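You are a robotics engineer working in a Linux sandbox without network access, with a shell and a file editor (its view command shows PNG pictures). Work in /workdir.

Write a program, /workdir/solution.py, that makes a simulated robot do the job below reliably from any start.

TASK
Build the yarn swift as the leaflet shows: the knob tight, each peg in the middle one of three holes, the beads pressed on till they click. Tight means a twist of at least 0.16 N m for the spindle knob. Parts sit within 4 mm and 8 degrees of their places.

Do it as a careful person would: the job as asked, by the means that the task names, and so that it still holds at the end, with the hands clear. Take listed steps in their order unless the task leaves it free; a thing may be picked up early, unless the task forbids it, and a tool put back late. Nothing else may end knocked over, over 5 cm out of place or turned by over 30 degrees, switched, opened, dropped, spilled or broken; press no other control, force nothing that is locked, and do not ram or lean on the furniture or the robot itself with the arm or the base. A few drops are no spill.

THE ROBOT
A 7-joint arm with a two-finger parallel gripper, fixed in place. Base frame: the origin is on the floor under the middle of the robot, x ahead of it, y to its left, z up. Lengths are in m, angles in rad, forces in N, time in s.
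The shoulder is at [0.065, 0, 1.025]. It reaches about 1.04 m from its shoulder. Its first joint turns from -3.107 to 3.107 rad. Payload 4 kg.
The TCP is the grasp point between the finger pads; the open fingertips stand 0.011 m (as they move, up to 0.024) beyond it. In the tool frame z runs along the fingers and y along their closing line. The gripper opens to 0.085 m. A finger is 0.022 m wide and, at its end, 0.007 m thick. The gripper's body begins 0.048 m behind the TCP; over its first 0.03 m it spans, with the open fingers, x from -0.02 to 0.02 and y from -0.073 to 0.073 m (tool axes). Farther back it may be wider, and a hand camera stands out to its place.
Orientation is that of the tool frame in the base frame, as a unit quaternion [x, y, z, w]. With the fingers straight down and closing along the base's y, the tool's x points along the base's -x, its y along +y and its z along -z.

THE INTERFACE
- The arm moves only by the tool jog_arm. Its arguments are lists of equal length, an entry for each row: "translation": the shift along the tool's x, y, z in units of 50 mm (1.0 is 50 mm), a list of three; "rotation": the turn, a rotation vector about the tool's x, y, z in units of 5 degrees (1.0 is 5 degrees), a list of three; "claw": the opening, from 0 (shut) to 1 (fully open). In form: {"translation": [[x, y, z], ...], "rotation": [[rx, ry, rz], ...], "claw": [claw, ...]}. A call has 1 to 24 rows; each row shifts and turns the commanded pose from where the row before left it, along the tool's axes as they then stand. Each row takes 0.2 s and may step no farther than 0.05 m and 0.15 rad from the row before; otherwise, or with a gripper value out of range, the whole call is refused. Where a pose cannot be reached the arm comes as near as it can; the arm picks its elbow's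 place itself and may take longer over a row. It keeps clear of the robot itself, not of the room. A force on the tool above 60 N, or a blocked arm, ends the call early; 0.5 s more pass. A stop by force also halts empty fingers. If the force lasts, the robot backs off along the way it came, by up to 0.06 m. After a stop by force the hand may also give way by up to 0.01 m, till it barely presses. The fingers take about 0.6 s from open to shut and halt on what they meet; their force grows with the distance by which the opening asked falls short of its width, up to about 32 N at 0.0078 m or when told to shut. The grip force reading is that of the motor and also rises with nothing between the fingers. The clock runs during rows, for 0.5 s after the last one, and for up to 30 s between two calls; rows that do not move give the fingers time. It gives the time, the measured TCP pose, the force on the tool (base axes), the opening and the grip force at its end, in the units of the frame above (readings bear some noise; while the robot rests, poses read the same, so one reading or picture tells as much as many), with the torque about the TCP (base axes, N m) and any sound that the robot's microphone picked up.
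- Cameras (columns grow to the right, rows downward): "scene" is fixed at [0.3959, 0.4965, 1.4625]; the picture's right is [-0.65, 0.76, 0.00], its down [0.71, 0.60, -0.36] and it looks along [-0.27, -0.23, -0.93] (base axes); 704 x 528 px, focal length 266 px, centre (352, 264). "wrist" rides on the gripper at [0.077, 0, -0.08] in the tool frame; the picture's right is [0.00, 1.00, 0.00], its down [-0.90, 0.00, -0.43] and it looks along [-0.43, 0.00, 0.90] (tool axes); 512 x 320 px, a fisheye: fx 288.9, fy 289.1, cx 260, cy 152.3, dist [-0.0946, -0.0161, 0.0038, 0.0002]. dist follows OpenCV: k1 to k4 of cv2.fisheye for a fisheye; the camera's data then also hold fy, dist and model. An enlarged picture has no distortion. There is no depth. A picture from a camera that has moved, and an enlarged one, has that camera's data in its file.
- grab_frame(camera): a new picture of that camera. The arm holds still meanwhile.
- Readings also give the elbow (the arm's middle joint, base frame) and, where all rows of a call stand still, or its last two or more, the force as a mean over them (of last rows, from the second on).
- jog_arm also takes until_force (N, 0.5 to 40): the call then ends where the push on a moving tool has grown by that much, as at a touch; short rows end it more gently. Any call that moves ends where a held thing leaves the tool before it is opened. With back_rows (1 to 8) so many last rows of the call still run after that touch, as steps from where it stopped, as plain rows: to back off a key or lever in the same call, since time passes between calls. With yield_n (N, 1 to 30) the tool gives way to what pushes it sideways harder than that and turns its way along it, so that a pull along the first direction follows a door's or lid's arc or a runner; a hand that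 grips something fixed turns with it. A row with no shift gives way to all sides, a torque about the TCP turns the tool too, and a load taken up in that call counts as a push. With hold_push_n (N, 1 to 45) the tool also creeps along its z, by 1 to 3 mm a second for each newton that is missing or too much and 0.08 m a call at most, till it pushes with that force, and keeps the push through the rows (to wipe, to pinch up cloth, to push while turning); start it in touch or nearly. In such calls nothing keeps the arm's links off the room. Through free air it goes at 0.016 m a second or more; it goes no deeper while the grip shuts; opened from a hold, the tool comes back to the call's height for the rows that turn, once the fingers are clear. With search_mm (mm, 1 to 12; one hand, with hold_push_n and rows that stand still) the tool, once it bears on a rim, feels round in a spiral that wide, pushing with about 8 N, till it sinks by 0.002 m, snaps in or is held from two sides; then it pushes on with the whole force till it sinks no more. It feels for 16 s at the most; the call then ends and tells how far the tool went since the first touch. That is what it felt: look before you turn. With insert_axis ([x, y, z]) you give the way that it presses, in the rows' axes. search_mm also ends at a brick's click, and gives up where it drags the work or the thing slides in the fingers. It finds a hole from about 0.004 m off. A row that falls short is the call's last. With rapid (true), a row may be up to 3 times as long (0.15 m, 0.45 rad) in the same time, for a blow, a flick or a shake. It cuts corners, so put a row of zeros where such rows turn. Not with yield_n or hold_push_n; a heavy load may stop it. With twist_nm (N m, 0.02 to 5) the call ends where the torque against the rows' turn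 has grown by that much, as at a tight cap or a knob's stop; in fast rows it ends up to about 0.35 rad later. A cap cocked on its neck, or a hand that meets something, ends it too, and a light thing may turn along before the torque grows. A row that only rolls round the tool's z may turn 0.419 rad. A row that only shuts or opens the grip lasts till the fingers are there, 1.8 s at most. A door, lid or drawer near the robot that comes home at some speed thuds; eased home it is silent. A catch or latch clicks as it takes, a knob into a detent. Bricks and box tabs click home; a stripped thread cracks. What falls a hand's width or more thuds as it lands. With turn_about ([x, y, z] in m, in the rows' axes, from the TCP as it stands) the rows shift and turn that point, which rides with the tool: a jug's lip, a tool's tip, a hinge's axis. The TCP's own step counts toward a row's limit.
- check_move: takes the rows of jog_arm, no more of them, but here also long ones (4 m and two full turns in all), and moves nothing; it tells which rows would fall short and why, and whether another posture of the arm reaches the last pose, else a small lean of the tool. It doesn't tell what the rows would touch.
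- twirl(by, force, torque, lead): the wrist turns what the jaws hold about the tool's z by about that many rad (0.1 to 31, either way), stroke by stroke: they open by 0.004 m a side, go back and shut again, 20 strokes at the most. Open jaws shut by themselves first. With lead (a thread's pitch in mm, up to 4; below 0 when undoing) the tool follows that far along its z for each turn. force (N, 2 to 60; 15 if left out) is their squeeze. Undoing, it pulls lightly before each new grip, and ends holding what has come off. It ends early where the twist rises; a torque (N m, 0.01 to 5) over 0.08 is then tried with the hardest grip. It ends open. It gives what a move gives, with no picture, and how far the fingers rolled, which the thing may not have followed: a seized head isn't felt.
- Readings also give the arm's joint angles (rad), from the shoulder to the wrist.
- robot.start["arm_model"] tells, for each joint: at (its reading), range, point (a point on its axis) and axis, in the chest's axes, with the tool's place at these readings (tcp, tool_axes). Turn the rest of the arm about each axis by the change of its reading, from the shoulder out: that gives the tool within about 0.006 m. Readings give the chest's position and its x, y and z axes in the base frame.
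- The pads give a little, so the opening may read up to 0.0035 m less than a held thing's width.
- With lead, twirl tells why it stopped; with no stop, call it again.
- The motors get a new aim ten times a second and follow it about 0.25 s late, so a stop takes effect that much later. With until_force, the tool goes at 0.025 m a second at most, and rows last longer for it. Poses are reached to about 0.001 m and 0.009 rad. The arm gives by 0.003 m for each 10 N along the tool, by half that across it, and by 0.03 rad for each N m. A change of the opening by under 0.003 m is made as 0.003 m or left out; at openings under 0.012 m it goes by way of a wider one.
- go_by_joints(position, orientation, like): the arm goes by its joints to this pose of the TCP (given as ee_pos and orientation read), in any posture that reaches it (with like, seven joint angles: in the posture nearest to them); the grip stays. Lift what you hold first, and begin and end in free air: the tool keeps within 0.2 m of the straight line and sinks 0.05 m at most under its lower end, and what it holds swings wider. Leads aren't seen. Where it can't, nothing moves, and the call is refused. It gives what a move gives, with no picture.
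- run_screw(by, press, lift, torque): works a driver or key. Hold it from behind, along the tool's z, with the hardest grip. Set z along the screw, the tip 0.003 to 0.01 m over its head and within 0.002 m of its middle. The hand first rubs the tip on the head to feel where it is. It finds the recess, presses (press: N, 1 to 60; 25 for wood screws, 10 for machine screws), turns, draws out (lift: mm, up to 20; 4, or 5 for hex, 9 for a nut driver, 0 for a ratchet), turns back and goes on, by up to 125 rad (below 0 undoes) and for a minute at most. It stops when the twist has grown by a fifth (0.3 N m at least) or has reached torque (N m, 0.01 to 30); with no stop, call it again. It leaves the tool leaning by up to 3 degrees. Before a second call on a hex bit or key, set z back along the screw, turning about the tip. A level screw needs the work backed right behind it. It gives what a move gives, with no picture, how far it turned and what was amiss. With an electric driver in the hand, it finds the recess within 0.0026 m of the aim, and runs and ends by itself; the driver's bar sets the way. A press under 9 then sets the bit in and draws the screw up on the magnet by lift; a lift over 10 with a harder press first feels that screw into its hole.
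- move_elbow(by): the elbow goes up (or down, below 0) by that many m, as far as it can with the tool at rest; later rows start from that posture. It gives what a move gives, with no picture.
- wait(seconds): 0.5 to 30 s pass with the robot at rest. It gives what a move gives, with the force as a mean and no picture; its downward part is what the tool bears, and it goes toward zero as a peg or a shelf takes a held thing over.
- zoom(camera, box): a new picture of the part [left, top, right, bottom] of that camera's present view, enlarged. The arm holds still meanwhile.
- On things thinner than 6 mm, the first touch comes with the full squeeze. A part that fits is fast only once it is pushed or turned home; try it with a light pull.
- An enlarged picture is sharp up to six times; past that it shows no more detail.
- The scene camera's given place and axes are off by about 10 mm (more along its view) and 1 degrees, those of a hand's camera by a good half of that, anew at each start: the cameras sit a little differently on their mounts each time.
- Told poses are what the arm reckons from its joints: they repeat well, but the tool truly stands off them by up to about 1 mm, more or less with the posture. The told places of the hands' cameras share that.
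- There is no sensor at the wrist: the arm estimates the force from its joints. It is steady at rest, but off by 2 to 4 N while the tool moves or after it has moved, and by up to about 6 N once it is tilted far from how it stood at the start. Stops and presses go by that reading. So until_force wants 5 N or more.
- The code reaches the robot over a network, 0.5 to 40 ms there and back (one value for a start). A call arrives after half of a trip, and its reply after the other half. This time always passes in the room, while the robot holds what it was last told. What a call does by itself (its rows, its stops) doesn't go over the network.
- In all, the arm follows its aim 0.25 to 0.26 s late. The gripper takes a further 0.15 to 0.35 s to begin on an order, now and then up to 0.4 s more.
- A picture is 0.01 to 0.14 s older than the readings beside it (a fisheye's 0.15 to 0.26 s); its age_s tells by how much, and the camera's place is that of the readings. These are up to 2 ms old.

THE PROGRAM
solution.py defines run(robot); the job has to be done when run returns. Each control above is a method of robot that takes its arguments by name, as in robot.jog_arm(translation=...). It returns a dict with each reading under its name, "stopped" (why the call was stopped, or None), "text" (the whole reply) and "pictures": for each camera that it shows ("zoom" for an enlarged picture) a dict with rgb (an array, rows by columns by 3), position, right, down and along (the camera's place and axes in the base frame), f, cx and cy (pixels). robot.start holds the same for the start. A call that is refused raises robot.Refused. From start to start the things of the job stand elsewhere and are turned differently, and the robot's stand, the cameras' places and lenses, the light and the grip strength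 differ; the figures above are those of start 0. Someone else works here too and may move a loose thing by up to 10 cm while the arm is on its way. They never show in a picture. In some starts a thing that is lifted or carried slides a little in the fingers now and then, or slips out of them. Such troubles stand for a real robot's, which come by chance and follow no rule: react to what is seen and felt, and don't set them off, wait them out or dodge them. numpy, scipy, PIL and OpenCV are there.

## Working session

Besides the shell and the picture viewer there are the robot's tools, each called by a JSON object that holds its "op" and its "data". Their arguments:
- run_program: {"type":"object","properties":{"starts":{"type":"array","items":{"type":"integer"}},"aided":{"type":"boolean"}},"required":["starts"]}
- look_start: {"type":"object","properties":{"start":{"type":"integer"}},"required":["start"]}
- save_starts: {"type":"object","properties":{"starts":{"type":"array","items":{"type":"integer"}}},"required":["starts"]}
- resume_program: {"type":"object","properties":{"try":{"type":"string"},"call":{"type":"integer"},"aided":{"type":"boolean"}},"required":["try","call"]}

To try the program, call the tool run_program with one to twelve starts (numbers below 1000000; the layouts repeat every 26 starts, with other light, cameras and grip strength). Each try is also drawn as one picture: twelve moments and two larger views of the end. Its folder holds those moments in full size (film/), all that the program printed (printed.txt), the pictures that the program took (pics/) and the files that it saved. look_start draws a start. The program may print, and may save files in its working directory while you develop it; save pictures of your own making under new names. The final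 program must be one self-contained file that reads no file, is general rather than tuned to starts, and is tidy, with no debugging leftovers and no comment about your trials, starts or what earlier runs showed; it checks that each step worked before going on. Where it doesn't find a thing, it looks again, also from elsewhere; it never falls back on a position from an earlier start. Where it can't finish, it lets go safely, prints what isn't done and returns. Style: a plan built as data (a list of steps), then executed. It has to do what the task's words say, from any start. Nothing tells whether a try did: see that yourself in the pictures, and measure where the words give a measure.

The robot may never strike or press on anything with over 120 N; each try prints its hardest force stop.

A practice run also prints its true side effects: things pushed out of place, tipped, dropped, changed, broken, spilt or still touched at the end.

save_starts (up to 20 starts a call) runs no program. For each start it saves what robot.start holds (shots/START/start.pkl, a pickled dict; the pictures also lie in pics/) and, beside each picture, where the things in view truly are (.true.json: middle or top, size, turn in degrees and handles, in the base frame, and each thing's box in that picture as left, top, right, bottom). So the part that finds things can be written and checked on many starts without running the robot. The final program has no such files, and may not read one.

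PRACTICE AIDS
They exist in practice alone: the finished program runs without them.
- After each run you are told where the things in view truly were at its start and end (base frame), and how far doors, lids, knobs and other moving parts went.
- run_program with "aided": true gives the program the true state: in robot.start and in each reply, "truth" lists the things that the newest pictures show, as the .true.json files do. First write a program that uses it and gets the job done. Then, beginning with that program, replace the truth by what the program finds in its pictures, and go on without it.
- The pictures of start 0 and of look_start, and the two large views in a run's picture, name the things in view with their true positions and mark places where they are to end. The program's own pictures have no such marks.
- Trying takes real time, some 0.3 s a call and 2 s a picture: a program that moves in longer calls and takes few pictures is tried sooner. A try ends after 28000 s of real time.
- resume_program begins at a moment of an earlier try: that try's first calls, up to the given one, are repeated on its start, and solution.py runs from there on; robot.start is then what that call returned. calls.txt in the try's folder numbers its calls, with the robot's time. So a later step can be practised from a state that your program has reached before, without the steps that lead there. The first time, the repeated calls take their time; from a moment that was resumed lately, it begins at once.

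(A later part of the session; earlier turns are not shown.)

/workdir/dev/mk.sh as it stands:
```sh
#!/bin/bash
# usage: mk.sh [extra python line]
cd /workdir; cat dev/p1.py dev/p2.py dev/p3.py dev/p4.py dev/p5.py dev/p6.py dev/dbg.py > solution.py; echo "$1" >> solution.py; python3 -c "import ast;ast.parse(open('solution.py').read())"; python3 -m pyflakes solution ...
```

```bash
cd /workdir; cat dev/p5.py
```

```text
# ---------------------------------------------------------------- planning

CRUISE = TABLE + 0.135      # nothing loose stands this high
TABLETOP = Solid(Pose(TABLE * UP), np.array([2, 2, 0.022]))    # with whatever may lie flat on it
FINGER_PLAY = 0.011         # the fingers open this much wider than a part
PEG_RADIUS = 0.140          # the middle one of an arm's three holes
ARM_HEIGHT = 0.062
ANY_LEAN = (25, 35, 15, 50)
LYING_LEANS = (70, 62, 78, 90, -90, 110, -110, 125, -125)     # the later ones only serve to turn a part round
SURVEY = [(0.44, 25, by) for by in (-45, -15, 15, 45)] + [(0.62, 40, by) for by in (45, 15, -15, -45)]
SECOND_LOOKS = [(0.58, 30, by) for by in range(-48, 49, 16)] + [(0.74, 40, by) for by in range(36, -37, -12)]
CALIBRATION = [(0, 25, 0.28, (0, 0)), (0, 25, 0.15, (0, 0)), (0, 25, 0.17, (0.07, -0.02)),
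               (0, 25, 0.17, (-0.07, -0.02)), (0, 42, 0.17, (0, 0)), (65, 20, 0.17, (0, 0)), (130, 8, 0.18, (0, 0)),
               (0, 3, 0.17, (0, 0.02)), (-55, 20, 0.17, (0, 0)), (-110, 8, 0.18, (0, 0))]


def grip(kind, lean):
    """The tool's pose in the frame of a part that it holds with the fingers leaning this much from its axis."""
    axes = attitude(0, lean)
    inset = min(PAD_HALF_WIDTH, 0.002 / max(np.tan(lean), 1e-3))
    corner = np.array([kind.grip[0], 0, kind.grip[1]]) * MM - (inset, 0, 0)
    return Pose(corner - axes @ (-PAD_HALF_WIDTH, 0, fingertip(kind.width * MM)), axes)


def side_grips(thing):
    """The same for each way to take a toppled part; with a lean below 0, the camera is on the side of its foot."""
    kind = thing.kind
    for lean in np.array(LYING_LEANS) * DEG:
        axes = attitude(np.pi * (lean < 0), lean)
        aslant, _, steep = -UP @ thing.pose.R @ axes
        depth = (kind.width / 2 - 1.5) * MM - PAD_HALF_WIDTH * abs(aslant)
        if steep > 0.8:
            yield Pose((kind.grip[1] + 6) * MM * UP + (depth / steep - fingertip(kind.width * MM)) * axes[:, 2], axes)


def touch(kind, lean):
    """The tool's pose in the frame of a part on whose top the shut fingers rest with their lowest edge."""
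    axes = attitude(0, lean)
    return Pose(kind.size[2] * MM * UP - axes @ (-PAD_HALF_WIDTH, 0, fingertip(0)), axes)


def workable(hold):
    """Whether the camera looks down on a part that is stood upright in this hold."""
    return -45 * DEG < np.arctan2(hold.R[0, 2], -hold.R[2, 2]) < 85 * DEG


def spun(pose, period):
    """The poses that look like this one."""
    if pose.toppled:
        return [pose]
    period = period or 15 * DEG
    return [pose @ upright(np.zeros(3), by) for by in np.arange(round(2 * np.pi / period)) * period]


def awkwardness(tools, clearance):
    """A cost for working in these poses with this much room; infinite where it can't be done."""
    if clearance < 0.002 or twist(tools[0]) > 136 * DEG or any(overreach(tool) > 0 for tool in tools):
        return np.inf
    strained = least_strain(tools[0])
    if strained > 16:
        return np.inf
    return (twist(tools[0]) / (60 * DEG)) ** 2 + 0.4 * strained + (max(0.0, 0.014 - clearance) / 0.004) ** 2


@dataclass(frozen=True)
class Pick:
    cost: float
    part: Pose          # the part's pose, turned so that its y axis lies along the closing line
    tool: Pose
    way_out: np.ndarray


def plan_pick(thing, leans, solids, extra=lambda tool, hold: 0.0):
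    """The handiest way to take a thing, or None. extra(tool, hold) adds to the cost."""
    kind = thing.kind
    balls = hand_balls(kind.width * MM + FINGER_PLAY)
    solids = [s for s in solids if s.distance(thing.pose.p) < 0.35]
    carried = np.column_stack([Thing(kind, Pose(np.zeros(3))).surface(), np.zeros(len(thing.surface()))])
    above = [s for s in solids if s.pose.p[2] > max(thing.top[2], TABLE + 0.04)]
    picks = []
    for rank, tool in enumerate(side_grips(thing) if thing.pose.toppled else [grip(kind, by * DEG) for by in leans]):
        hold = tool.inverse()
        for part in spun(thing.pose, kind.period):
            tool = part @ hold.inverse()
            for way_out in [0.06 * UP] + [-0.09 * tool.R[:, 2]] * bool(yaw_and_lean(tool.R)[1] > 31 * DEG):
                shifts = [k * way_out for k in (0, 0.25, 0.5, 0.75, 1)] + [way_out + k * UP for k in (0.03, 0.06, 0.1)]
                tools = [tool + shift for shift in shifts]
                if np.isfinite(awkwardness(tools[:5], 1.0)):
                    clearance = min(room(solids, tools, balls).min(),
                                    room(above, [part + shift for shift in shifts], carried).min())
                    cost = 0.7 * rank + (way_out[2] != 0.06) + awkwardness(tools[:5], clearance) + extra(tool, hold)
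                    picks.append(Pick(cost, part, tool, way_out))
    return min((pick for pick in picks if np.isfinite(pick.cost)), key=lambda pick: pick.cost, default=None)


def plan_seat(kind, hold, seat, rise, solids, square=False, shun=()):
    """The handiest turn of a part that is lowered by rise into seat, and its cost; yaws to shun cost more.

    With square, the fingers had best close along or across the seat's x: aslant, they set the cross turning.
    """
    balls = hand_balls(kind.width * MM + FINGER_PLAY)
    solids = [s for s in solids if s.distance(seat.p) < 0.35]
    options = []
    for part in spun(seat, kind.period if kind is not KNOB else 0):
        tools = [(part + k * rise * UP) @ hold.inverse() for k in (0, 0.5, 1)]
        if np.isfinite(awkwardness(tools, 1.0)):
            aslant = square * np.sin(2 * (part.yaw - seat.yaw)) ** 2
            shunned = sum(abs(wrap(part.yaw - yaw)) < 7 * DEG for yaw in shun)
            options.append((awkwardness(tools, room(solids, tools, balls).min()) + 4 * aslant + 3 * shunned, part))
    return min(options, key=lambda option: option[0], default=(np.inf, None))


def plan_press(bead, solids):
    """The handiest pose in which the shut fingers' lowest edge rests on top of a bead that has this pose."""
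    options = []
    for lean in np.array([20, 30, 40]) * DEG:
        hold = touch(BEAD, lean).inverse()
        cost, seat = plan_seat(BEAD, hold, bead, 0.03, solids, square=True)
        options += [(cost + 3 * lean, seat @ hold.inverse())] if np.isfinite(cost) else []
    if not options:
        raise Trouble("the fingers can't get at the bead")
    return min(options, key=lambda option: option[0])[1]


def plan_drag(thing, spots, solids):
    """The shortest way to draw a flat thing into the open: the pose of the fingers on it and the shift, or None."""
    kind, balls = thing.kind, hand_balls(0)
    solids = [s for s in solids if s.distance(thing.pose.p) < 0.4]
    tools = [part @ touch(kind, lean * DEG) for part in spun(thing.pose, 0) for lean in (15, 30, 50)]
    for shift in sorted(spots[norm(spots - thing.spot) < 0.13] - thing.spot, key=norm):
        steps = np.linspace(0, 1, 9)[:, None] * shift
        gaps = distance_to(solids, thing.surface() + steps[:, None]).min(1)
        if gaps.min() < min(gaps[0], 0.003) or gaps[-1] < 0.015 or norm(shift) < 0.025:
            continue
        pick = plan_pick(Thing(kind, thing.pose + shift), kind.leans[:2], solids)

        def cost(tool):
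            way = [tool + step for step in (*steps, 0.03 * UP, 0.06 * UP, shift + 0.03 * UP, shift + 0.06 * UP)]
            return awkwardness(way, room(solids, way, balls).min())

        if pick and pick.cost < 5 and np.isfinite(cost(tool := min(tools, key=cost))):
            return tool, shift
    return None


def swift_at(cross):
    """The things of a finished swift whose pale arm has this yaw."""
    ends = [cross.p + PEG_RADIUS * heading(cross.yaw + k * np.pi / 2) for k in range(4)]
    return ([Thing(BASE, cross)]
            + [Thing(DARK_ARM, upright(cross.p + ARM_HEIGHT * UP, cross.yaw + by)) for by in (0, np.pi / 2)]
            + [Thing(kind, Pose(end + z * UP)) for end in ends for kind, z in ((PEG, 0.068), (DISC, 0.084), (BEAD, 0.16))])


def plan_swift(scene):
    """Where the swift is to stand and how its cross is to lie: within reach and clear of what stays."""
    base, small = scene.of(BASE)[0], scene.loose(BEARING, WASHER, COLLAR, KNOB, DISC, BEAD)
    lasting = scene.solids(base, *small)
    tall = scene.solids(base, *small, *scene.loose(*ARMS))
    shifts = [np.zeros(3)] + [far * heading(k * np.pi / 8) for far in (0.015, 0.03, 0.043, 0.07) for k in range(16)]
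    options = []
    for shift in shifts:
        spot = base.pose.p + shift
        rim = spot + 0.076 * heading(np.arange(24) * np.pi / 12) + 0.004 * UP
        if shift.any() and distance_to(lasting, rim).min() < 0.006:
            continue
        cost = 3 * shift.any() + 30 * norm(shift) + 20 * (norm(shift) > 0.05)
        cost += sum(norm(thing.pose.p - spot) < 0.105 for thing in small) * shift.any()
        cost += 3000 * overreach(upright(spot + 0.112 * UP) @ grip(KNOB, 0))
        for yaw in bearing(spot) - np.arange(0, 90, 5) * DEG:
            cross = upright(spot, yaw)
            clearance = distance_to(tall, np.vstack([arm.surface() for arm in swift_at(cross)[1:3]])).min()
            beside = np.abs(cross.into(np.array([thing.pose.p for thing in small]))[:, :2])
            covered = ((beside.min(1) < 0.055) & (beside.max(1) < 0.24)).sum()
            options.append((cost + covered + (max(0.0, 0.04 - clearance) / 0.008) ** 2
                            + 3 * (wrap(yaw - bearing(spot) + np.pi / 4)) ** 2, cross))
    return min(options, key=lambda option: option[0])[1]


def plan_turn(cross, angle, solids):
    """The handiest grip on an end of the cross for turning it by this angle."""
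    balls = hand_balls(CROSS.width * MM + FINGER_PLAY)

    def cost(tool):
        tools = [about(cross.p, k * angle) @ tool + rise * UP for k in (0, 0.5, 1) for rise in (0, 0.03, 0.06)]
        return awkwardness(tools, room(solids, tools, balls).min())

    arms = spun(cross + ARM_HEIGHT * UP, CROSS.period)
    tool = min((arm @ grip(CROSS, lean * DEG) for arm in arms for lean in (25, 40)), key=cost)
    if not np.isfinite(cost(tool)):
        raise Trouble("the fingers can't get at the cross")
    return tool


def plan_spot(scene, thing, solids):
    """The nearest free spot on the table where a thing is easy to take again."""
    half = max(thing.kind.size) / 2 * MM
    spots = scene.spots()
    spots = spots[(radius(spots) > 0.42) & (radius(spots) < (0.62 if thing.pose.toppled else 0.68))]
    gaps = np.minimum(distance_to(solids, spots + 0.006 * UP), distance_to(solids, spots + 0.076 * UP) - 0.03)
    costs = norm(spots - thing.spot) + 20 * np.maximum(0, half + 0.04 - gaps)
    if not len(spots) or gaps[costs.argmin()] < half + 0.012:
        raise Trouble("there is no free place on the table")
    return spots[costs.argmin()]


def plan_put(scene, hold, later):
    """The pose in which to put the held thing down, clear of the solids that come later, or None.

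    An arm goes back to where it lay; a part that lay on its side is turned so that it can be stood up next time.
    """
    thing, solids = scene.held, scene.solids()
    kind = thing.kind
    spot = thing.spot if kind in ARMS else plan_spot(scene, thing, solids + later)
    if not thing.pose.toppled:
        return plan_seat(kind, hold, upright(spot, thing.pose.yaw), 0.035, solids)[1]
    options = []
    for way in heading(np.arange(24) * np.pi / 12):
        cost, seat = plan_seat(kind, hold, lying(kind, spot, way), 0.035, solids)
        pick = seat and plan_pick(Thing(kind, seat), (), solids, lambda tool, hold: 100 * (not workable(hold)))
        options += [(cost + 2 * pick.cost, seat)] if pick else []
    return min(options, key=lambda option: option[0], default=(np.inf, None))[1]


def plan_route(hand, goal, balls, solids):
    """A clear way for the tool: straight there if that is short, else up, round the shoulder and down."""
    start = hand.pose
    ends = room(solids, [start, goal], balls)
    lowest = [(tool.out(balls[:, :3])[:, 2] - balls[:, 3]).min() for tool in (start, goal)]
    if min(lowest) > CRUISE or norm(flat(goal.p - start.p)) < 0.08:
        path = swing(start, goal, hand.angles)
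        if room(solids, path, balls).min() > np.clip(ends.min() - 0.002, 0.004, 0.015):
            return path
    level = max(tool.p[2] + max(0.0, CRUISE - low) for tool, low in zip((start, goal), lowest))
    routes = []
    for farthest in (1.0, 0.68, 0.58, 0.48):
        for z in level + np.arange(5) * 0.03:
            a, b = (within_reach(Pose(at_height(tool.p, z), tool.R), farthest) for tool in (start, goal))
            rise, fall = (highest_above(tool, z) for tool in (start, goal))
            legs = (straight(start, rise, 0.015) + straight(rise, a), swing(a, b, hand.angles),
                    straight(b, fall) + straight(fall, goal, 0.015))
            needs = (np.clip(ends[0] - 0.002, -0.01, 0.005), 0.02, np.clip(ends[1] - 0.002, -0.01, 0.005))
            spare = min(room(solids, leg, balls).min() - need for leg, need in zip(legs, needs))
            routes.append((spare, sum(legs, [])))
            if spare > 0:
                return routes[-1][1]
    spare, route = max(routes, key=lambda option: option[0])
    if spare < -0.006:
        raise Trouble("there is no clear way")
    return route


def plan_postures(angles, route):
    """The smoothest and least strained postures along a route, from these joint angles on."""
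    costs, paths = np.zeros(1), angles[None, None]
    for tool in route:
        options = postures(tool)
        totals = costs + 4 * ((options[:, None] - paths[:, -1]) ** 2).sum(-1)
        costs = totals.min(1) + strain(options) * (3 if tool is route[-1] else 0.3)
        paths = np.concatenate([paths[totals.argmin(1)], options[:, None]], 1)
    return paths[costs.argmin(), 1:]


def plan_hop(hand, route, slack):
    """How many poses of a route one move by the joints can cover within their slack, and its last posture."""
    path = plan_postures(hand.angles, route)
    corners = np.array([(0, 0, 0), (0.08, 0, -0.1), (0, 0.07, 0), (0, -0.07, 0)])
    marks = np.array([tool.out(corners) for tool in (hand.pose, *route)])
    for count in range(len(route), 0, -1):
        angles = np.linspace(hand.angles, path[count - 1], 2 * count + 1)
        _, end, axes = links(angles)
        misses = end[:, None] + (corners + WRIST_TO_TCP * UP) @ axes.transpose(0, 2, 1)
        misses -= (marks[np.arange(2 * count + 1) // 2] + marks[np.arange(1, 2 * count + 2) // 2]) / 2
        misses -= np.linspace(misses[0], misses[-1], len(misses))
        if (np.all(norm(misses[1:]).max(1) < np.repeat(slack[:count], 2)) and np.ptp(angles, axis=0).max() < 1.5
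                and strain(angles).max() < strain(np.vstack([hand.angles, path[:count]])).max() + 5):
            return count, path[count - 1]
    return 0, None
```

```bash
cd /workdir; sed -n 747,830p runs/054_start80/log.txt | cut -c1-190; echo ...; sed -n 880,906p runs/054_start80/log.txt | cut -c1-190
```

```text
== peg 3 in its middle hole  t=828
   t831.4 [629.2 210.  219.8] F [ 2.9 -0.3  1.7] w25.6 el [ 378  -31 1298] q [-0.1  0.9 -0.6  1.   0.1  1.4  1.5]  
   t832.8 [629.1 209.8 220.3] F [ 2.9 -0.7  1.5] w85.2 el [ 378  -31 1297] q [-0.1  0.9 -0.6  1.   0.1  1.4  1.5]  
   t833.8 [629.1 209.8 220.3] F [ 3.  -0.7  1.6] w85.2 el [ 378  -31 1297] q [-0.1  0.9 -0.6  1.   0.1  1.4  1.5]  
   t835.6 [629.1 209.8 220.3] F [ 2.8 -0.7  1.6] w24.8 el [ 378  -31 1297] q [-0.1  0.9 -0.6  1.   0.1  1.4  1.5]  
   t837.2 [625.8 235.4  87.6] F [ 0.9 -1.9  0.6] w25.2 el [ 414  -22 1250] q [-0.   1.  -0.6  1.2  0.2  1.1  1.5]  
   t838.2 [626.  235.3  88. ] F [ 0.9 -2.   0.7] w25.2 el [ 414  -22 1250] q [-0.   1.  -0.6  1.2  0.2  1.1  1.5]  
   v94 yarn peg q0.73 n120 at [640.19 182.37   6.19] d [ 0.23  0.5  -0.81] rot [-0.   -0.   -0.02]
   v94 yarn peg q0.73 n120 at [640.19 182.37   6.19] d [ 0.23  0.5  -0.81] rot [ 0.   -0.   -0.02]
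   v94 yarn peg q0.38 n120 at [637.12 191.58  25.58] d [-1.37  3.8  -2.42] rot [-0.    0.    0.05]
   v94 yarn peg q0.57 n120 at [639.08 186.05   6.16] d [ 0.21 -0.08  1.38] rot [-0.   -0.   -0.74]
   v94 yarn peg q0.58 n107 at [639.76 184.77  17.07] d [  0.88  -1.36 -12.15] rot [0.  0.  0.2]
   v94 yarn peg q0.50 n128 at [638.15 189.86   8.99] d [ 0.33 -0.34  3.9 ] rot [ 0.   -0.    0.86]
   v94 yarn peg q0.33 n103 at [642.79 178.63  43.09] d [  4.98 -11.57   0.17] rot [0.   0.   1.03]
   t840.6 [625.4 236.1  69.9] F [ 0.8 -0.2  1.5] w24.8 el [ 419  -22 1242] q [-0.   1.  -0.6  1.2  0.2  1.   1.5]  
   t843.3 [625.2 236.5  27.2] F [ 1.3 -0.9  1.6] w24.8 el [ 432  -20 1220] q [-0.   1.1 -0.6  1.2  0.2  0.9  1.5]  
   t844.4 [625.7 235.8  27.9] F [ 1.2 -1.2  0.4] w24.8 el [ 432  -20 1220] q [-0.   1.1 -0.6  1.2  0.2  0.9  1.5]  
   t845.8 [625.6 236.   27.8] F [ 1.1 -1.2  0.4] w14.0 el [ 432  -20 1220] q [-0.   1.1 -0.6  1.2  0.2  0.9  1.5]  
   t847.5 [626.  235.7  61.5] F [ 0.1  1.2 -1.4] w14.0 el [ 421  -22 1238] q [-0.   1.  -0.6  1.2  0.2  1.   1.5]  
   t849.9 [625.9 235.9 163.1] F [0.  0.8 2.2] w14.0 el [ 392  -20 1280] q [-0.   0.9 -0.6  1.1  0.1  1.2  1.4]  
   t853.8 [498.1 286.9 162.8] F [ 2.6 -0.6  0.8] w14.0 el [ 311  -32 1361] q [-0.1  0.7 -0.8  1.7  0.4  0.7  0.3]  
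   t857.5 [413.3 299.8 162.8] F [ 1.2 -1.2  0.9] w14.0 el [ 271  -10 1388] q [-0.   0.5 -1.   2.   0.8  0.6 -0.7]  
   t859.8 [413.6 299.6  75.1] F [1.2 0.  3.1] w14.0 el [ 341   11 1338] q [ 0.1  0.7 -0.9  2.1  1.4  0.5 -1.2]  
   t860.8 [413.  299.7  60.7] F [ 0.9 -1.3 -0.1] w14.0 el [ 352   17 1327] q [ 0.1  0.8 -0.9  2.1  1.5  0.5 -1.3]  
   t864.3 [413.4 300.1  27.8] F [1.6 0.1 5.8] w14.0 el [ 372   32 1305] q [ 0.1  0.9 -0.8  2.1  1.7  0.5 -1.4]  
   DROP yarn peg true z 0.747 tilt 90 est -0.1 [0, 0]
   t865.9 [413.2 300.2  27.9] F [ 1.  -0.9  1.4] w24.4 el [ 372   33 1304] q [ 0.1  0.9 -0.8  2.1  1.7  0.5 -1.4]  
   t867.8 [413.3 300.5  78.5] F [1.1 0.8 1.5] w24.4 el [ 340   10 1337] q [ 0.1  0.7 -0.9  2.1  1.4  0.5 -1.2]  
   t870.1 [409.3 299.4 164.5] F [ 1.9 -0.4  1.2] w24.4 el [ 285  -15 1380] q [-0.   0.6 -1.   2.   0.9  0.7 -0.7]  
   t871.8 [406.6 298.2 221.7] F [ 1.6 -0.7  1.5] w24.4 el [ 234  -12 1408] q [-0.   0.4 -1.   1.8  0.5  0.8 -0.4]  
   t873.3 [406.5 298.1 221.7] F [ 1.7 -0.7  1.4] w84.8 el [ 234  -12 1408] q [-0.   0.4 -1.   1.8  0.5  0.8 -0.4]  
   t874.3 [406.5 298.1 221.7] F [ 1.7 -0.7  1.3] w84.8 el [ 234  -12 1408] q [-0.   0.4 -1.   1.8  0.5  0.8 -0.4]  
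   t875.9 [406.5 298.1 221.7] F [ 1.7 -0.6  1.3] w24.8 el [ 234  -12 1408] q [-0.   0.4 -1.   1.8  0.5  0.8 -0.4]  
   t877.8 [421.4 308.8  87.1] F [1.2 1.2 1.9] w24.8 el [ 347  124 1305] q [ 0.4  0.8 -0.5  1.5  0.4  1.2 -0.3]  
   t878.9 [421.3 308.9  87.5] F [1.2 1.2 1.9] w24.8 el [ 347  123 1307] q [ 0.4  0.8 -0.5  1.5  0.4  1.2 -0.3]  
   v95 yarn peg q0.73 n128 at [375.81 259.33   6.83] d [ 1.87 -1.68 -0.17] rot [ 0.    0.   -0.57]
   v95 yarn peg q0.73 n128 at [375.81 259.33   6.83] d [ 1.87 -1.68 -0.17] rot [-0.    0.   -0.57]
   v95 yarn peg q0.27 n128 at [382.82 263.01  28.93] d [-2.77 -9.6   0.93] rot [ 0.   -0.    0.76]
   v95 yarn peg q0.42 n124 at [380.3  263.86  -7.55] d [ -0.25  -3.74 -12.34] rot [ 0.   -0.   -0.58]
   v95 yarn peg q0.38 n120 at [377.14 260.15  29.17] d [-3.41 -7.45 -0.05] rot [ 0.    0.   -0.31]
   v95 yarn peg q0.39 n122 at [388.75 271.48  -3.84] d [ 2.79 -1.52 -8.93] rot [0.   0.   0.54]
   v95 yarn peg q0.36 n118 at [380.28 262.49  42.29] d [ -5.69 -10.51  -0.63] rot [-0.   -0.    0.04]
   t881.2 [424.5 306.4  69. ] F [-0.5  1.   1. ] w24.8 el [ 354  126 1297] q [ 0.4  0.9 -0.5  1.5  0.4  1.1 -0.3]  
   t883.9 [424.2 306.   27. ] F [-0.4  1.4  2.9] w24.8 el [ 366  138 1277] q [ 0.4  0.9 -0.5  1.5  0.4  1.  -0.3]  
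   t885.2 [424.3 305.9  27.2] F [-0.4  1.3  3.2] w14.0 el [ 366  138 1277] q [ 0.4  0.9 -0.5  1.5  0.4  1.  -0.3]  
   t886.9 [424.3 306.2  60.7] F [-1.3 -0.2  0.4] w14.0 el [ 355  130 1294] q [ 0.4  0.9 -0.5  1.5  0.4  1.1 -0.3]  
   t888.3 [424.6 315.6  74.7] F [ 1.7 -0.4  0.7] w14.0 el [ 349   84 1318] q [ 0.3  0.8 -0.7  1.7  0.6  0.9 -0.4]  
   t889.8 [423.  324.9  88.2] F [ 1.2 -2.2  0.4] w14.0 el [ 332   51 1340] q [ 0.2  0.7 -0.7  1.8  0.8  0.7 -0.4]  
   t891.2 [422.9 334.5 102.4] F [ 0.3 -0.5  0.7] w14.0 el [ 319   21 1355] q [ 0.1  0.7 -0.8  2.   1.   0.4 -0.5]  
   t892.5 [422.5 339.4 109.6] F [-1.3 -0.9 -0.2] w7.6 el [ 305   19 1365] q [ 0.1  0.6 -0.7  2.1  1.1  0.2 -0.5]  
   t894.8 [421.6 349.2 122.7] F [ 0.1 -0.6  0.6] w7.6 el [ 259   69 1389] q [ 0.4  0.5 -0.2  2.2  1.2 -0.3 -0.6]  
   t896.8 [419.6 363.3 143.5] F [-1.1 -1.5  1.8] w7.6 el [ 305   52 1363] q [ 0.2  0.6 -0.2  2.3  1.1 -0.7 -0.2]  
   t898.6 [416.  382.7 171.1] F [-0.5 -0.1  0.1] w7.6 el [ 392   10 1283] q [ 0.   0.9 -0.3  2.2  1.3 -1.1  0. ]  
   t899.7 [416.  382.9 171.3] F [-0.5  0.   0.1] w7.6 el [ 391   10 1284] q [ 0.   0.9 -0.3  2.2  1.3 -1.1  0. ]  
   v96 cross q0.67 n203 at [559.65 426.95  62.  ] d [-0.44 -1.94  0.  ] rot [ 0.    0.   -0.86]
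   t900.8 [416.  382.9 171.2] F [-0.5  0.1  0.1] w7.6 el [ 391    9 1284] q [ 0.   0.9 -0.3  2.2  1.3 -1.1  0. ]  
   v97 cross q0.68 n199 at [559.71 426.83  62.  ] d [ 0.06 -0.12  0.  ] rot [0.   0.   0.01]
   t901.8 [416.  383.  171.2] F [-0.5  0.1  0.1] w7.6 el [ 391    9 1284] q [ 0.   0.9 -0.3  2.2  1.3 -1.1  0. ]  
   v98 yarn peg q0.27 n88 at [411.23 403.26 111.07] d [-6.19  0.36  7.1 ] rot [ 7.24  2.03 -0.03]
   v98 yarn peg q0.18 n88 at [412.1  392.61 104.31] d [ -5.32 -10.29   0.34] rot [-2.02  1.62 -0.  ]
   v98 yarn peg q0.21 n92 at [415.63 390.07  98.47] d [ -1.79 -12.81   0.5 ] rot [-1.02 -1.14  0.01]
   v98 yarn peg q0.21 n99 at [413.14 388.2  105.35] d [-3.23 -1.51  0.49] rot [ 5.8   0.19 -0.02]
   v98 yarn peg q0.29 n84 at [417.55 406.08 104.04] d [-0.92 -9.91 -1.81] rot [-1.21 -1.66  0.01]
   v98 yarn peg q0.22 n100 at [411.28 371.21 107.69] d [-4.   -4.77 -1.22] rot [ 4.28  0.54 -0.01]
   v98 yarn peg q0.32 n96 at [429.74 421.68 102.46] d [10.19 -7.7  -8.45] rot [-2.77 -0.66  0.01]
   t905.0 [418.3 363.7 143.3] F [-0.8 -0.7  2.2] w7.6 el [ 302   57 1364] q [ 0.3  0.6 -0.2  2.3  1.1 -0.8 -0.2]  
   t907.0 [419.9 349.9 122.8] F [ 0.4 -1.8  2.4] w7.6 el [ 256   74 1389] q [ 0.4  0.5 -0.2  2.2  1.2 -0.3 -0.6]  
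   t909.1 [420.9 345.  115.7] F [-0.7 -1.1  0.7] w7.6 el [ 275   46 1383] q [ 0.2  0.6 -0.5  2.1  1.5 -0.1 -1. ]  
   t910.8 [421.1 339.8 109.1] F [ 0.5 -1.   1. ] w7.6 el [ 316    8 1358] q [ 0.1  0.7 -0.8  2.1  1.2  0.3 -0.6]  
   t912.5 [420.8 330.6  94.9] F [ 2.2 -0.3  2.3] w7.6 el [ 325   37 1349] q [ 0.2  0.7 -0.8  1.9  0.9  0.5 -0.5]  
   t914.0 [421.5 321.3  80.4] F [-0.1 -0.3  2.3] w7.6 el [ 347   64 1326] q [ 0.2  0.8 -0.8  1.8  0.7  0.8 -0.4]  
   t915.4 [421.8 313.   66.6] F [0. 0. 1.] w7.6 el [ 366   96 1296] q [ 0.3  0.9 -0.7  1.6  0.6  1.  -0.4]  
   t916.5 [421.7 307.9  59.9] F [0.2 2.5 2.1] w7.6 el [ 373  115 1282] q [ 0.4  0.9 -0.6  1.5  0.5  1.2 -0.3]  
   t920.0 [422.  308.2  25.9] F [3.7 0.2 5.2] w7.6 el [ 383  124 1264] q [ 0.4  1.  -0.6  1.5  0.6  1.1 -0.4]  
   DROP yarn peg true z 0.749 tilt 83 est -1.1 [0, 0]
   t921.1 [422.4 308.   25.6] F [ 4.5 -0.5  4.4] w25.2 el [ 383  124 1264] q [ 0.4  1.  -0.6  1.5  0.6  1.1 -0.4]  
   t923.0 [422.  308.5  75.8] F [0.6 1.  0.5] w25.2 el [ 366  113 1290] q [ 0.4  0.9 -0.6  1.5  0.5  1.2 -0.3]  
peg 3 in its middle hole: the yarn peg doesn't sit well in the fingers
== peg 3 in its middle hole  t=923
   t925.0 [410.1 299.8 192.5] F [1.4 0.1 0.4] w25.2 el [ 254   20 1397] q [ 0.1  0.5 -0.8  1.8  0.5  0.9 -0.3]  
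   t926.0 [407.4 297.9 221. ] F [ 1.1 -0.5  0.4] w25.2 el [ 212    7 1417] q [ 0.1  0.4 -0.8  1.8  0.4  0.8 -0.3]  
   t927.5 [407.5 298.  220.9] F [ 1.1 -0.5  0.4] w85.2 el [ 212    7 1417] q [ 0.1  0.4 -0.8  1.8  0.4  0.8 -0.3]  
   t928.5 [407.5 298.  220.9] F [ 1.1 -0.5  0.3] w85.2 el [ 212    7 1417] q [ 0.1  0.4 -0.8  1.8  0.4  0.8 -0.3]  
   t930.0 [407.5 298.  220.9] F [ 1.1 -0.5  0.4] w24.8 el [ 212    7 1417] q [ 0.1  0.4 -0.8  1.8  0.4  0.8 -0.3]  
...
   v101 yarn peg q0.11 n84 at [452.7  503.3    5.34] d [ 4.24 -8.17  0.56] rot [ 0.   -0.    0.36]
   v101 yarn peg q0.21 n84 at [462.9  518.49  22.21] d [14.45  7.01 -7.01] rot [0.  0.  0.9]
   v101 yarn peg q0.13 n77 at [449.26 475.5   33.09] d [  3.75 -31.    28.  ] rot [0.   0.   0.75]
   v101 yarn peg q0.32 n74 at [458.38 507.75  43.8 ] d [12.87  1.25  0.89] rot [ 0.    0.   -0.53]
   v101 yarn peg q0.43 n56 at [348.21 518.75   6.97] d [-2.27 -9.11 -0.03] rot [-0.  -0.  -1.9]
   v101 yarn peg q0.43 n56 at [348.21 518.75   6.97] d [-2.27 -9.11 -0.03] rot [-0.  -0.  -1.9]
   v101 yarn peg q0.44 n57 at [347.87 503.18  27.95] d [-0.26 -9.18 -0.05] rot [-0.   -0.   -1.92]
   v101 yarn peg q0.17 n120 at [348.68 538.04   5.01] d [-2.18 17.69  0.22] rot [ 0.  -0.  -2.2]
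   v101 yarn peg q0.56 n27 at [346.53 502.33  29.31] d [ -4.33 -18.02   0.1 ] rot [ 0.  -0.   8.7]
   v101 yarn peg q0.14 n111 at [347.53 519.73   4.07] d [-4.72  4.75 -1.01] rot [0.   0.   2.68]
   v101 yarn peg q0.23 n44 at [346.96 501.23  42.71] d [ -5.28 -13.76  -0.21] rot [-0.   -0.    7.47]
   v101 yarn peg q0.40 n52 at [462.75 504.42   7.06] d [ -0.9  -13.15   0.06] rot [ 0.    0.   -1.92]
   v101 yarn peg q0.40 n52 at [462.75 504.42   7.06] d [ -0.9  -13.15   0.06] rot [ 0.    0.   -1.92]
   v101 yarn peg q0.45 n51 at [464.04 488.75  27.8 ] d [  3.45 -13.39  -0.2 ] rot [ 0.    0.   -1.95]
   v101 yarn peg q0.34 n47 at [461.16 491.26   4.9 ] d [  0.46 -19.11   0.12] rot [-0.   -0.   -2.59]
   v101 yarn peg q0.14 n108 at [460.69 517.27  39.97] d [-0.01  6.91 10.75] rot [-0.   0.  -0.5]
   v101 yarn peg q0.22 n64 at [457.43 491.53   5.6 ] d [ -0.08 -13.88   0.52] rot [-0.   -0.    1.39]
   v101 yarn peg q0.35 n74 at [458.38 507.77  43.88] d [0.87 2.36 0.97] rot [ 0.    0.   -0.48]
   v101 yarn peg q0.20 n114 at [376.73 534.24   4.93] d [13.67  7.52 -2.07] rot [-0.   -0.   -1.86]
   v101 yarn peg q0.20 n114 at [376.73 534.24   4.93] d [13.67  7.52 -2.07] rot [-0.   -0.   -1.86]
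   v101 yarn peg q0.44 n57 at [347.88 503.21  27.9 ] d [-12.13  -8.07  -0.1 ] rot [-0.   -0.   -1.92]
   v101 yarn peg q0.19 n115 at [366.9  529.37   5.37] d [ 3.8  10.13  0.59] rot [-0.   -0.    2.16]
   v101 yarn peg q0.40 n45 at [346.44 508.68  22.06] d [-16.66 -10.56  -7.16] rot [ 0.   -0.    8.01]
   v101 yarn peg q0.14 n106 at [347.82 518.05   6.55] d [-16.43   4.16   1.47] rot [ 0.   -0.   -0.58]
   v101 yarn peg q0.24 n45 at [346.88 500.89  42.53] d [-17.36 -13.    -0.39] rot [-0.    0.    8.86]
peg 3 in its middle hole: the yarn peg isn't where it was
== peg 3 in its middle hole  t=950
```

View /workdir/runs/054_start80/film.png

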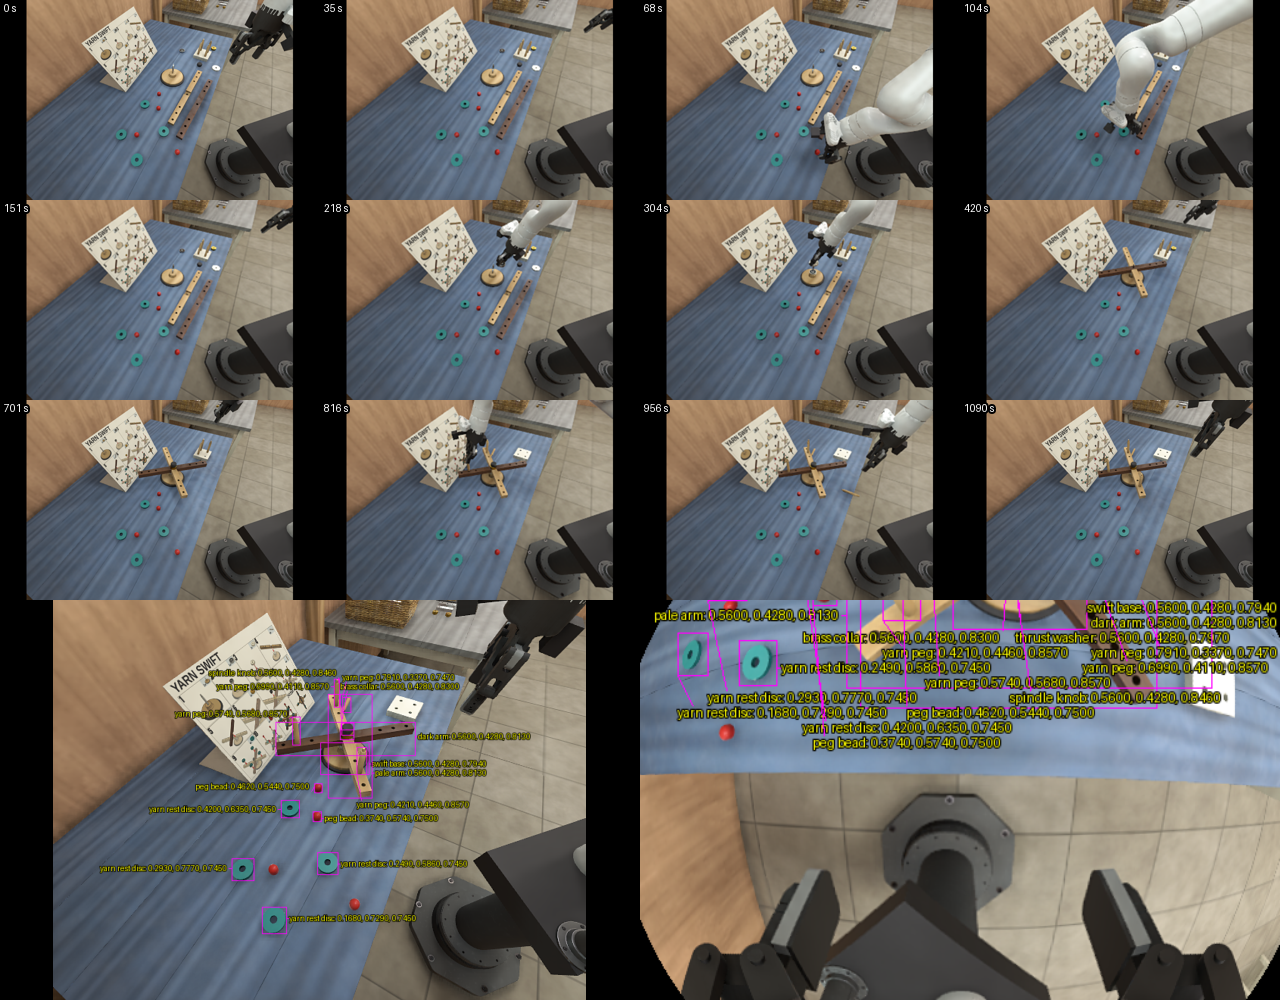

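```bash
cd /workdir; mkdir -p dev/bak/c9; cp dev/p[1-6].py dev/bak/c9/; dev/mk.sh "_LOG['verbose']=True"
```

```text
(no output)
```

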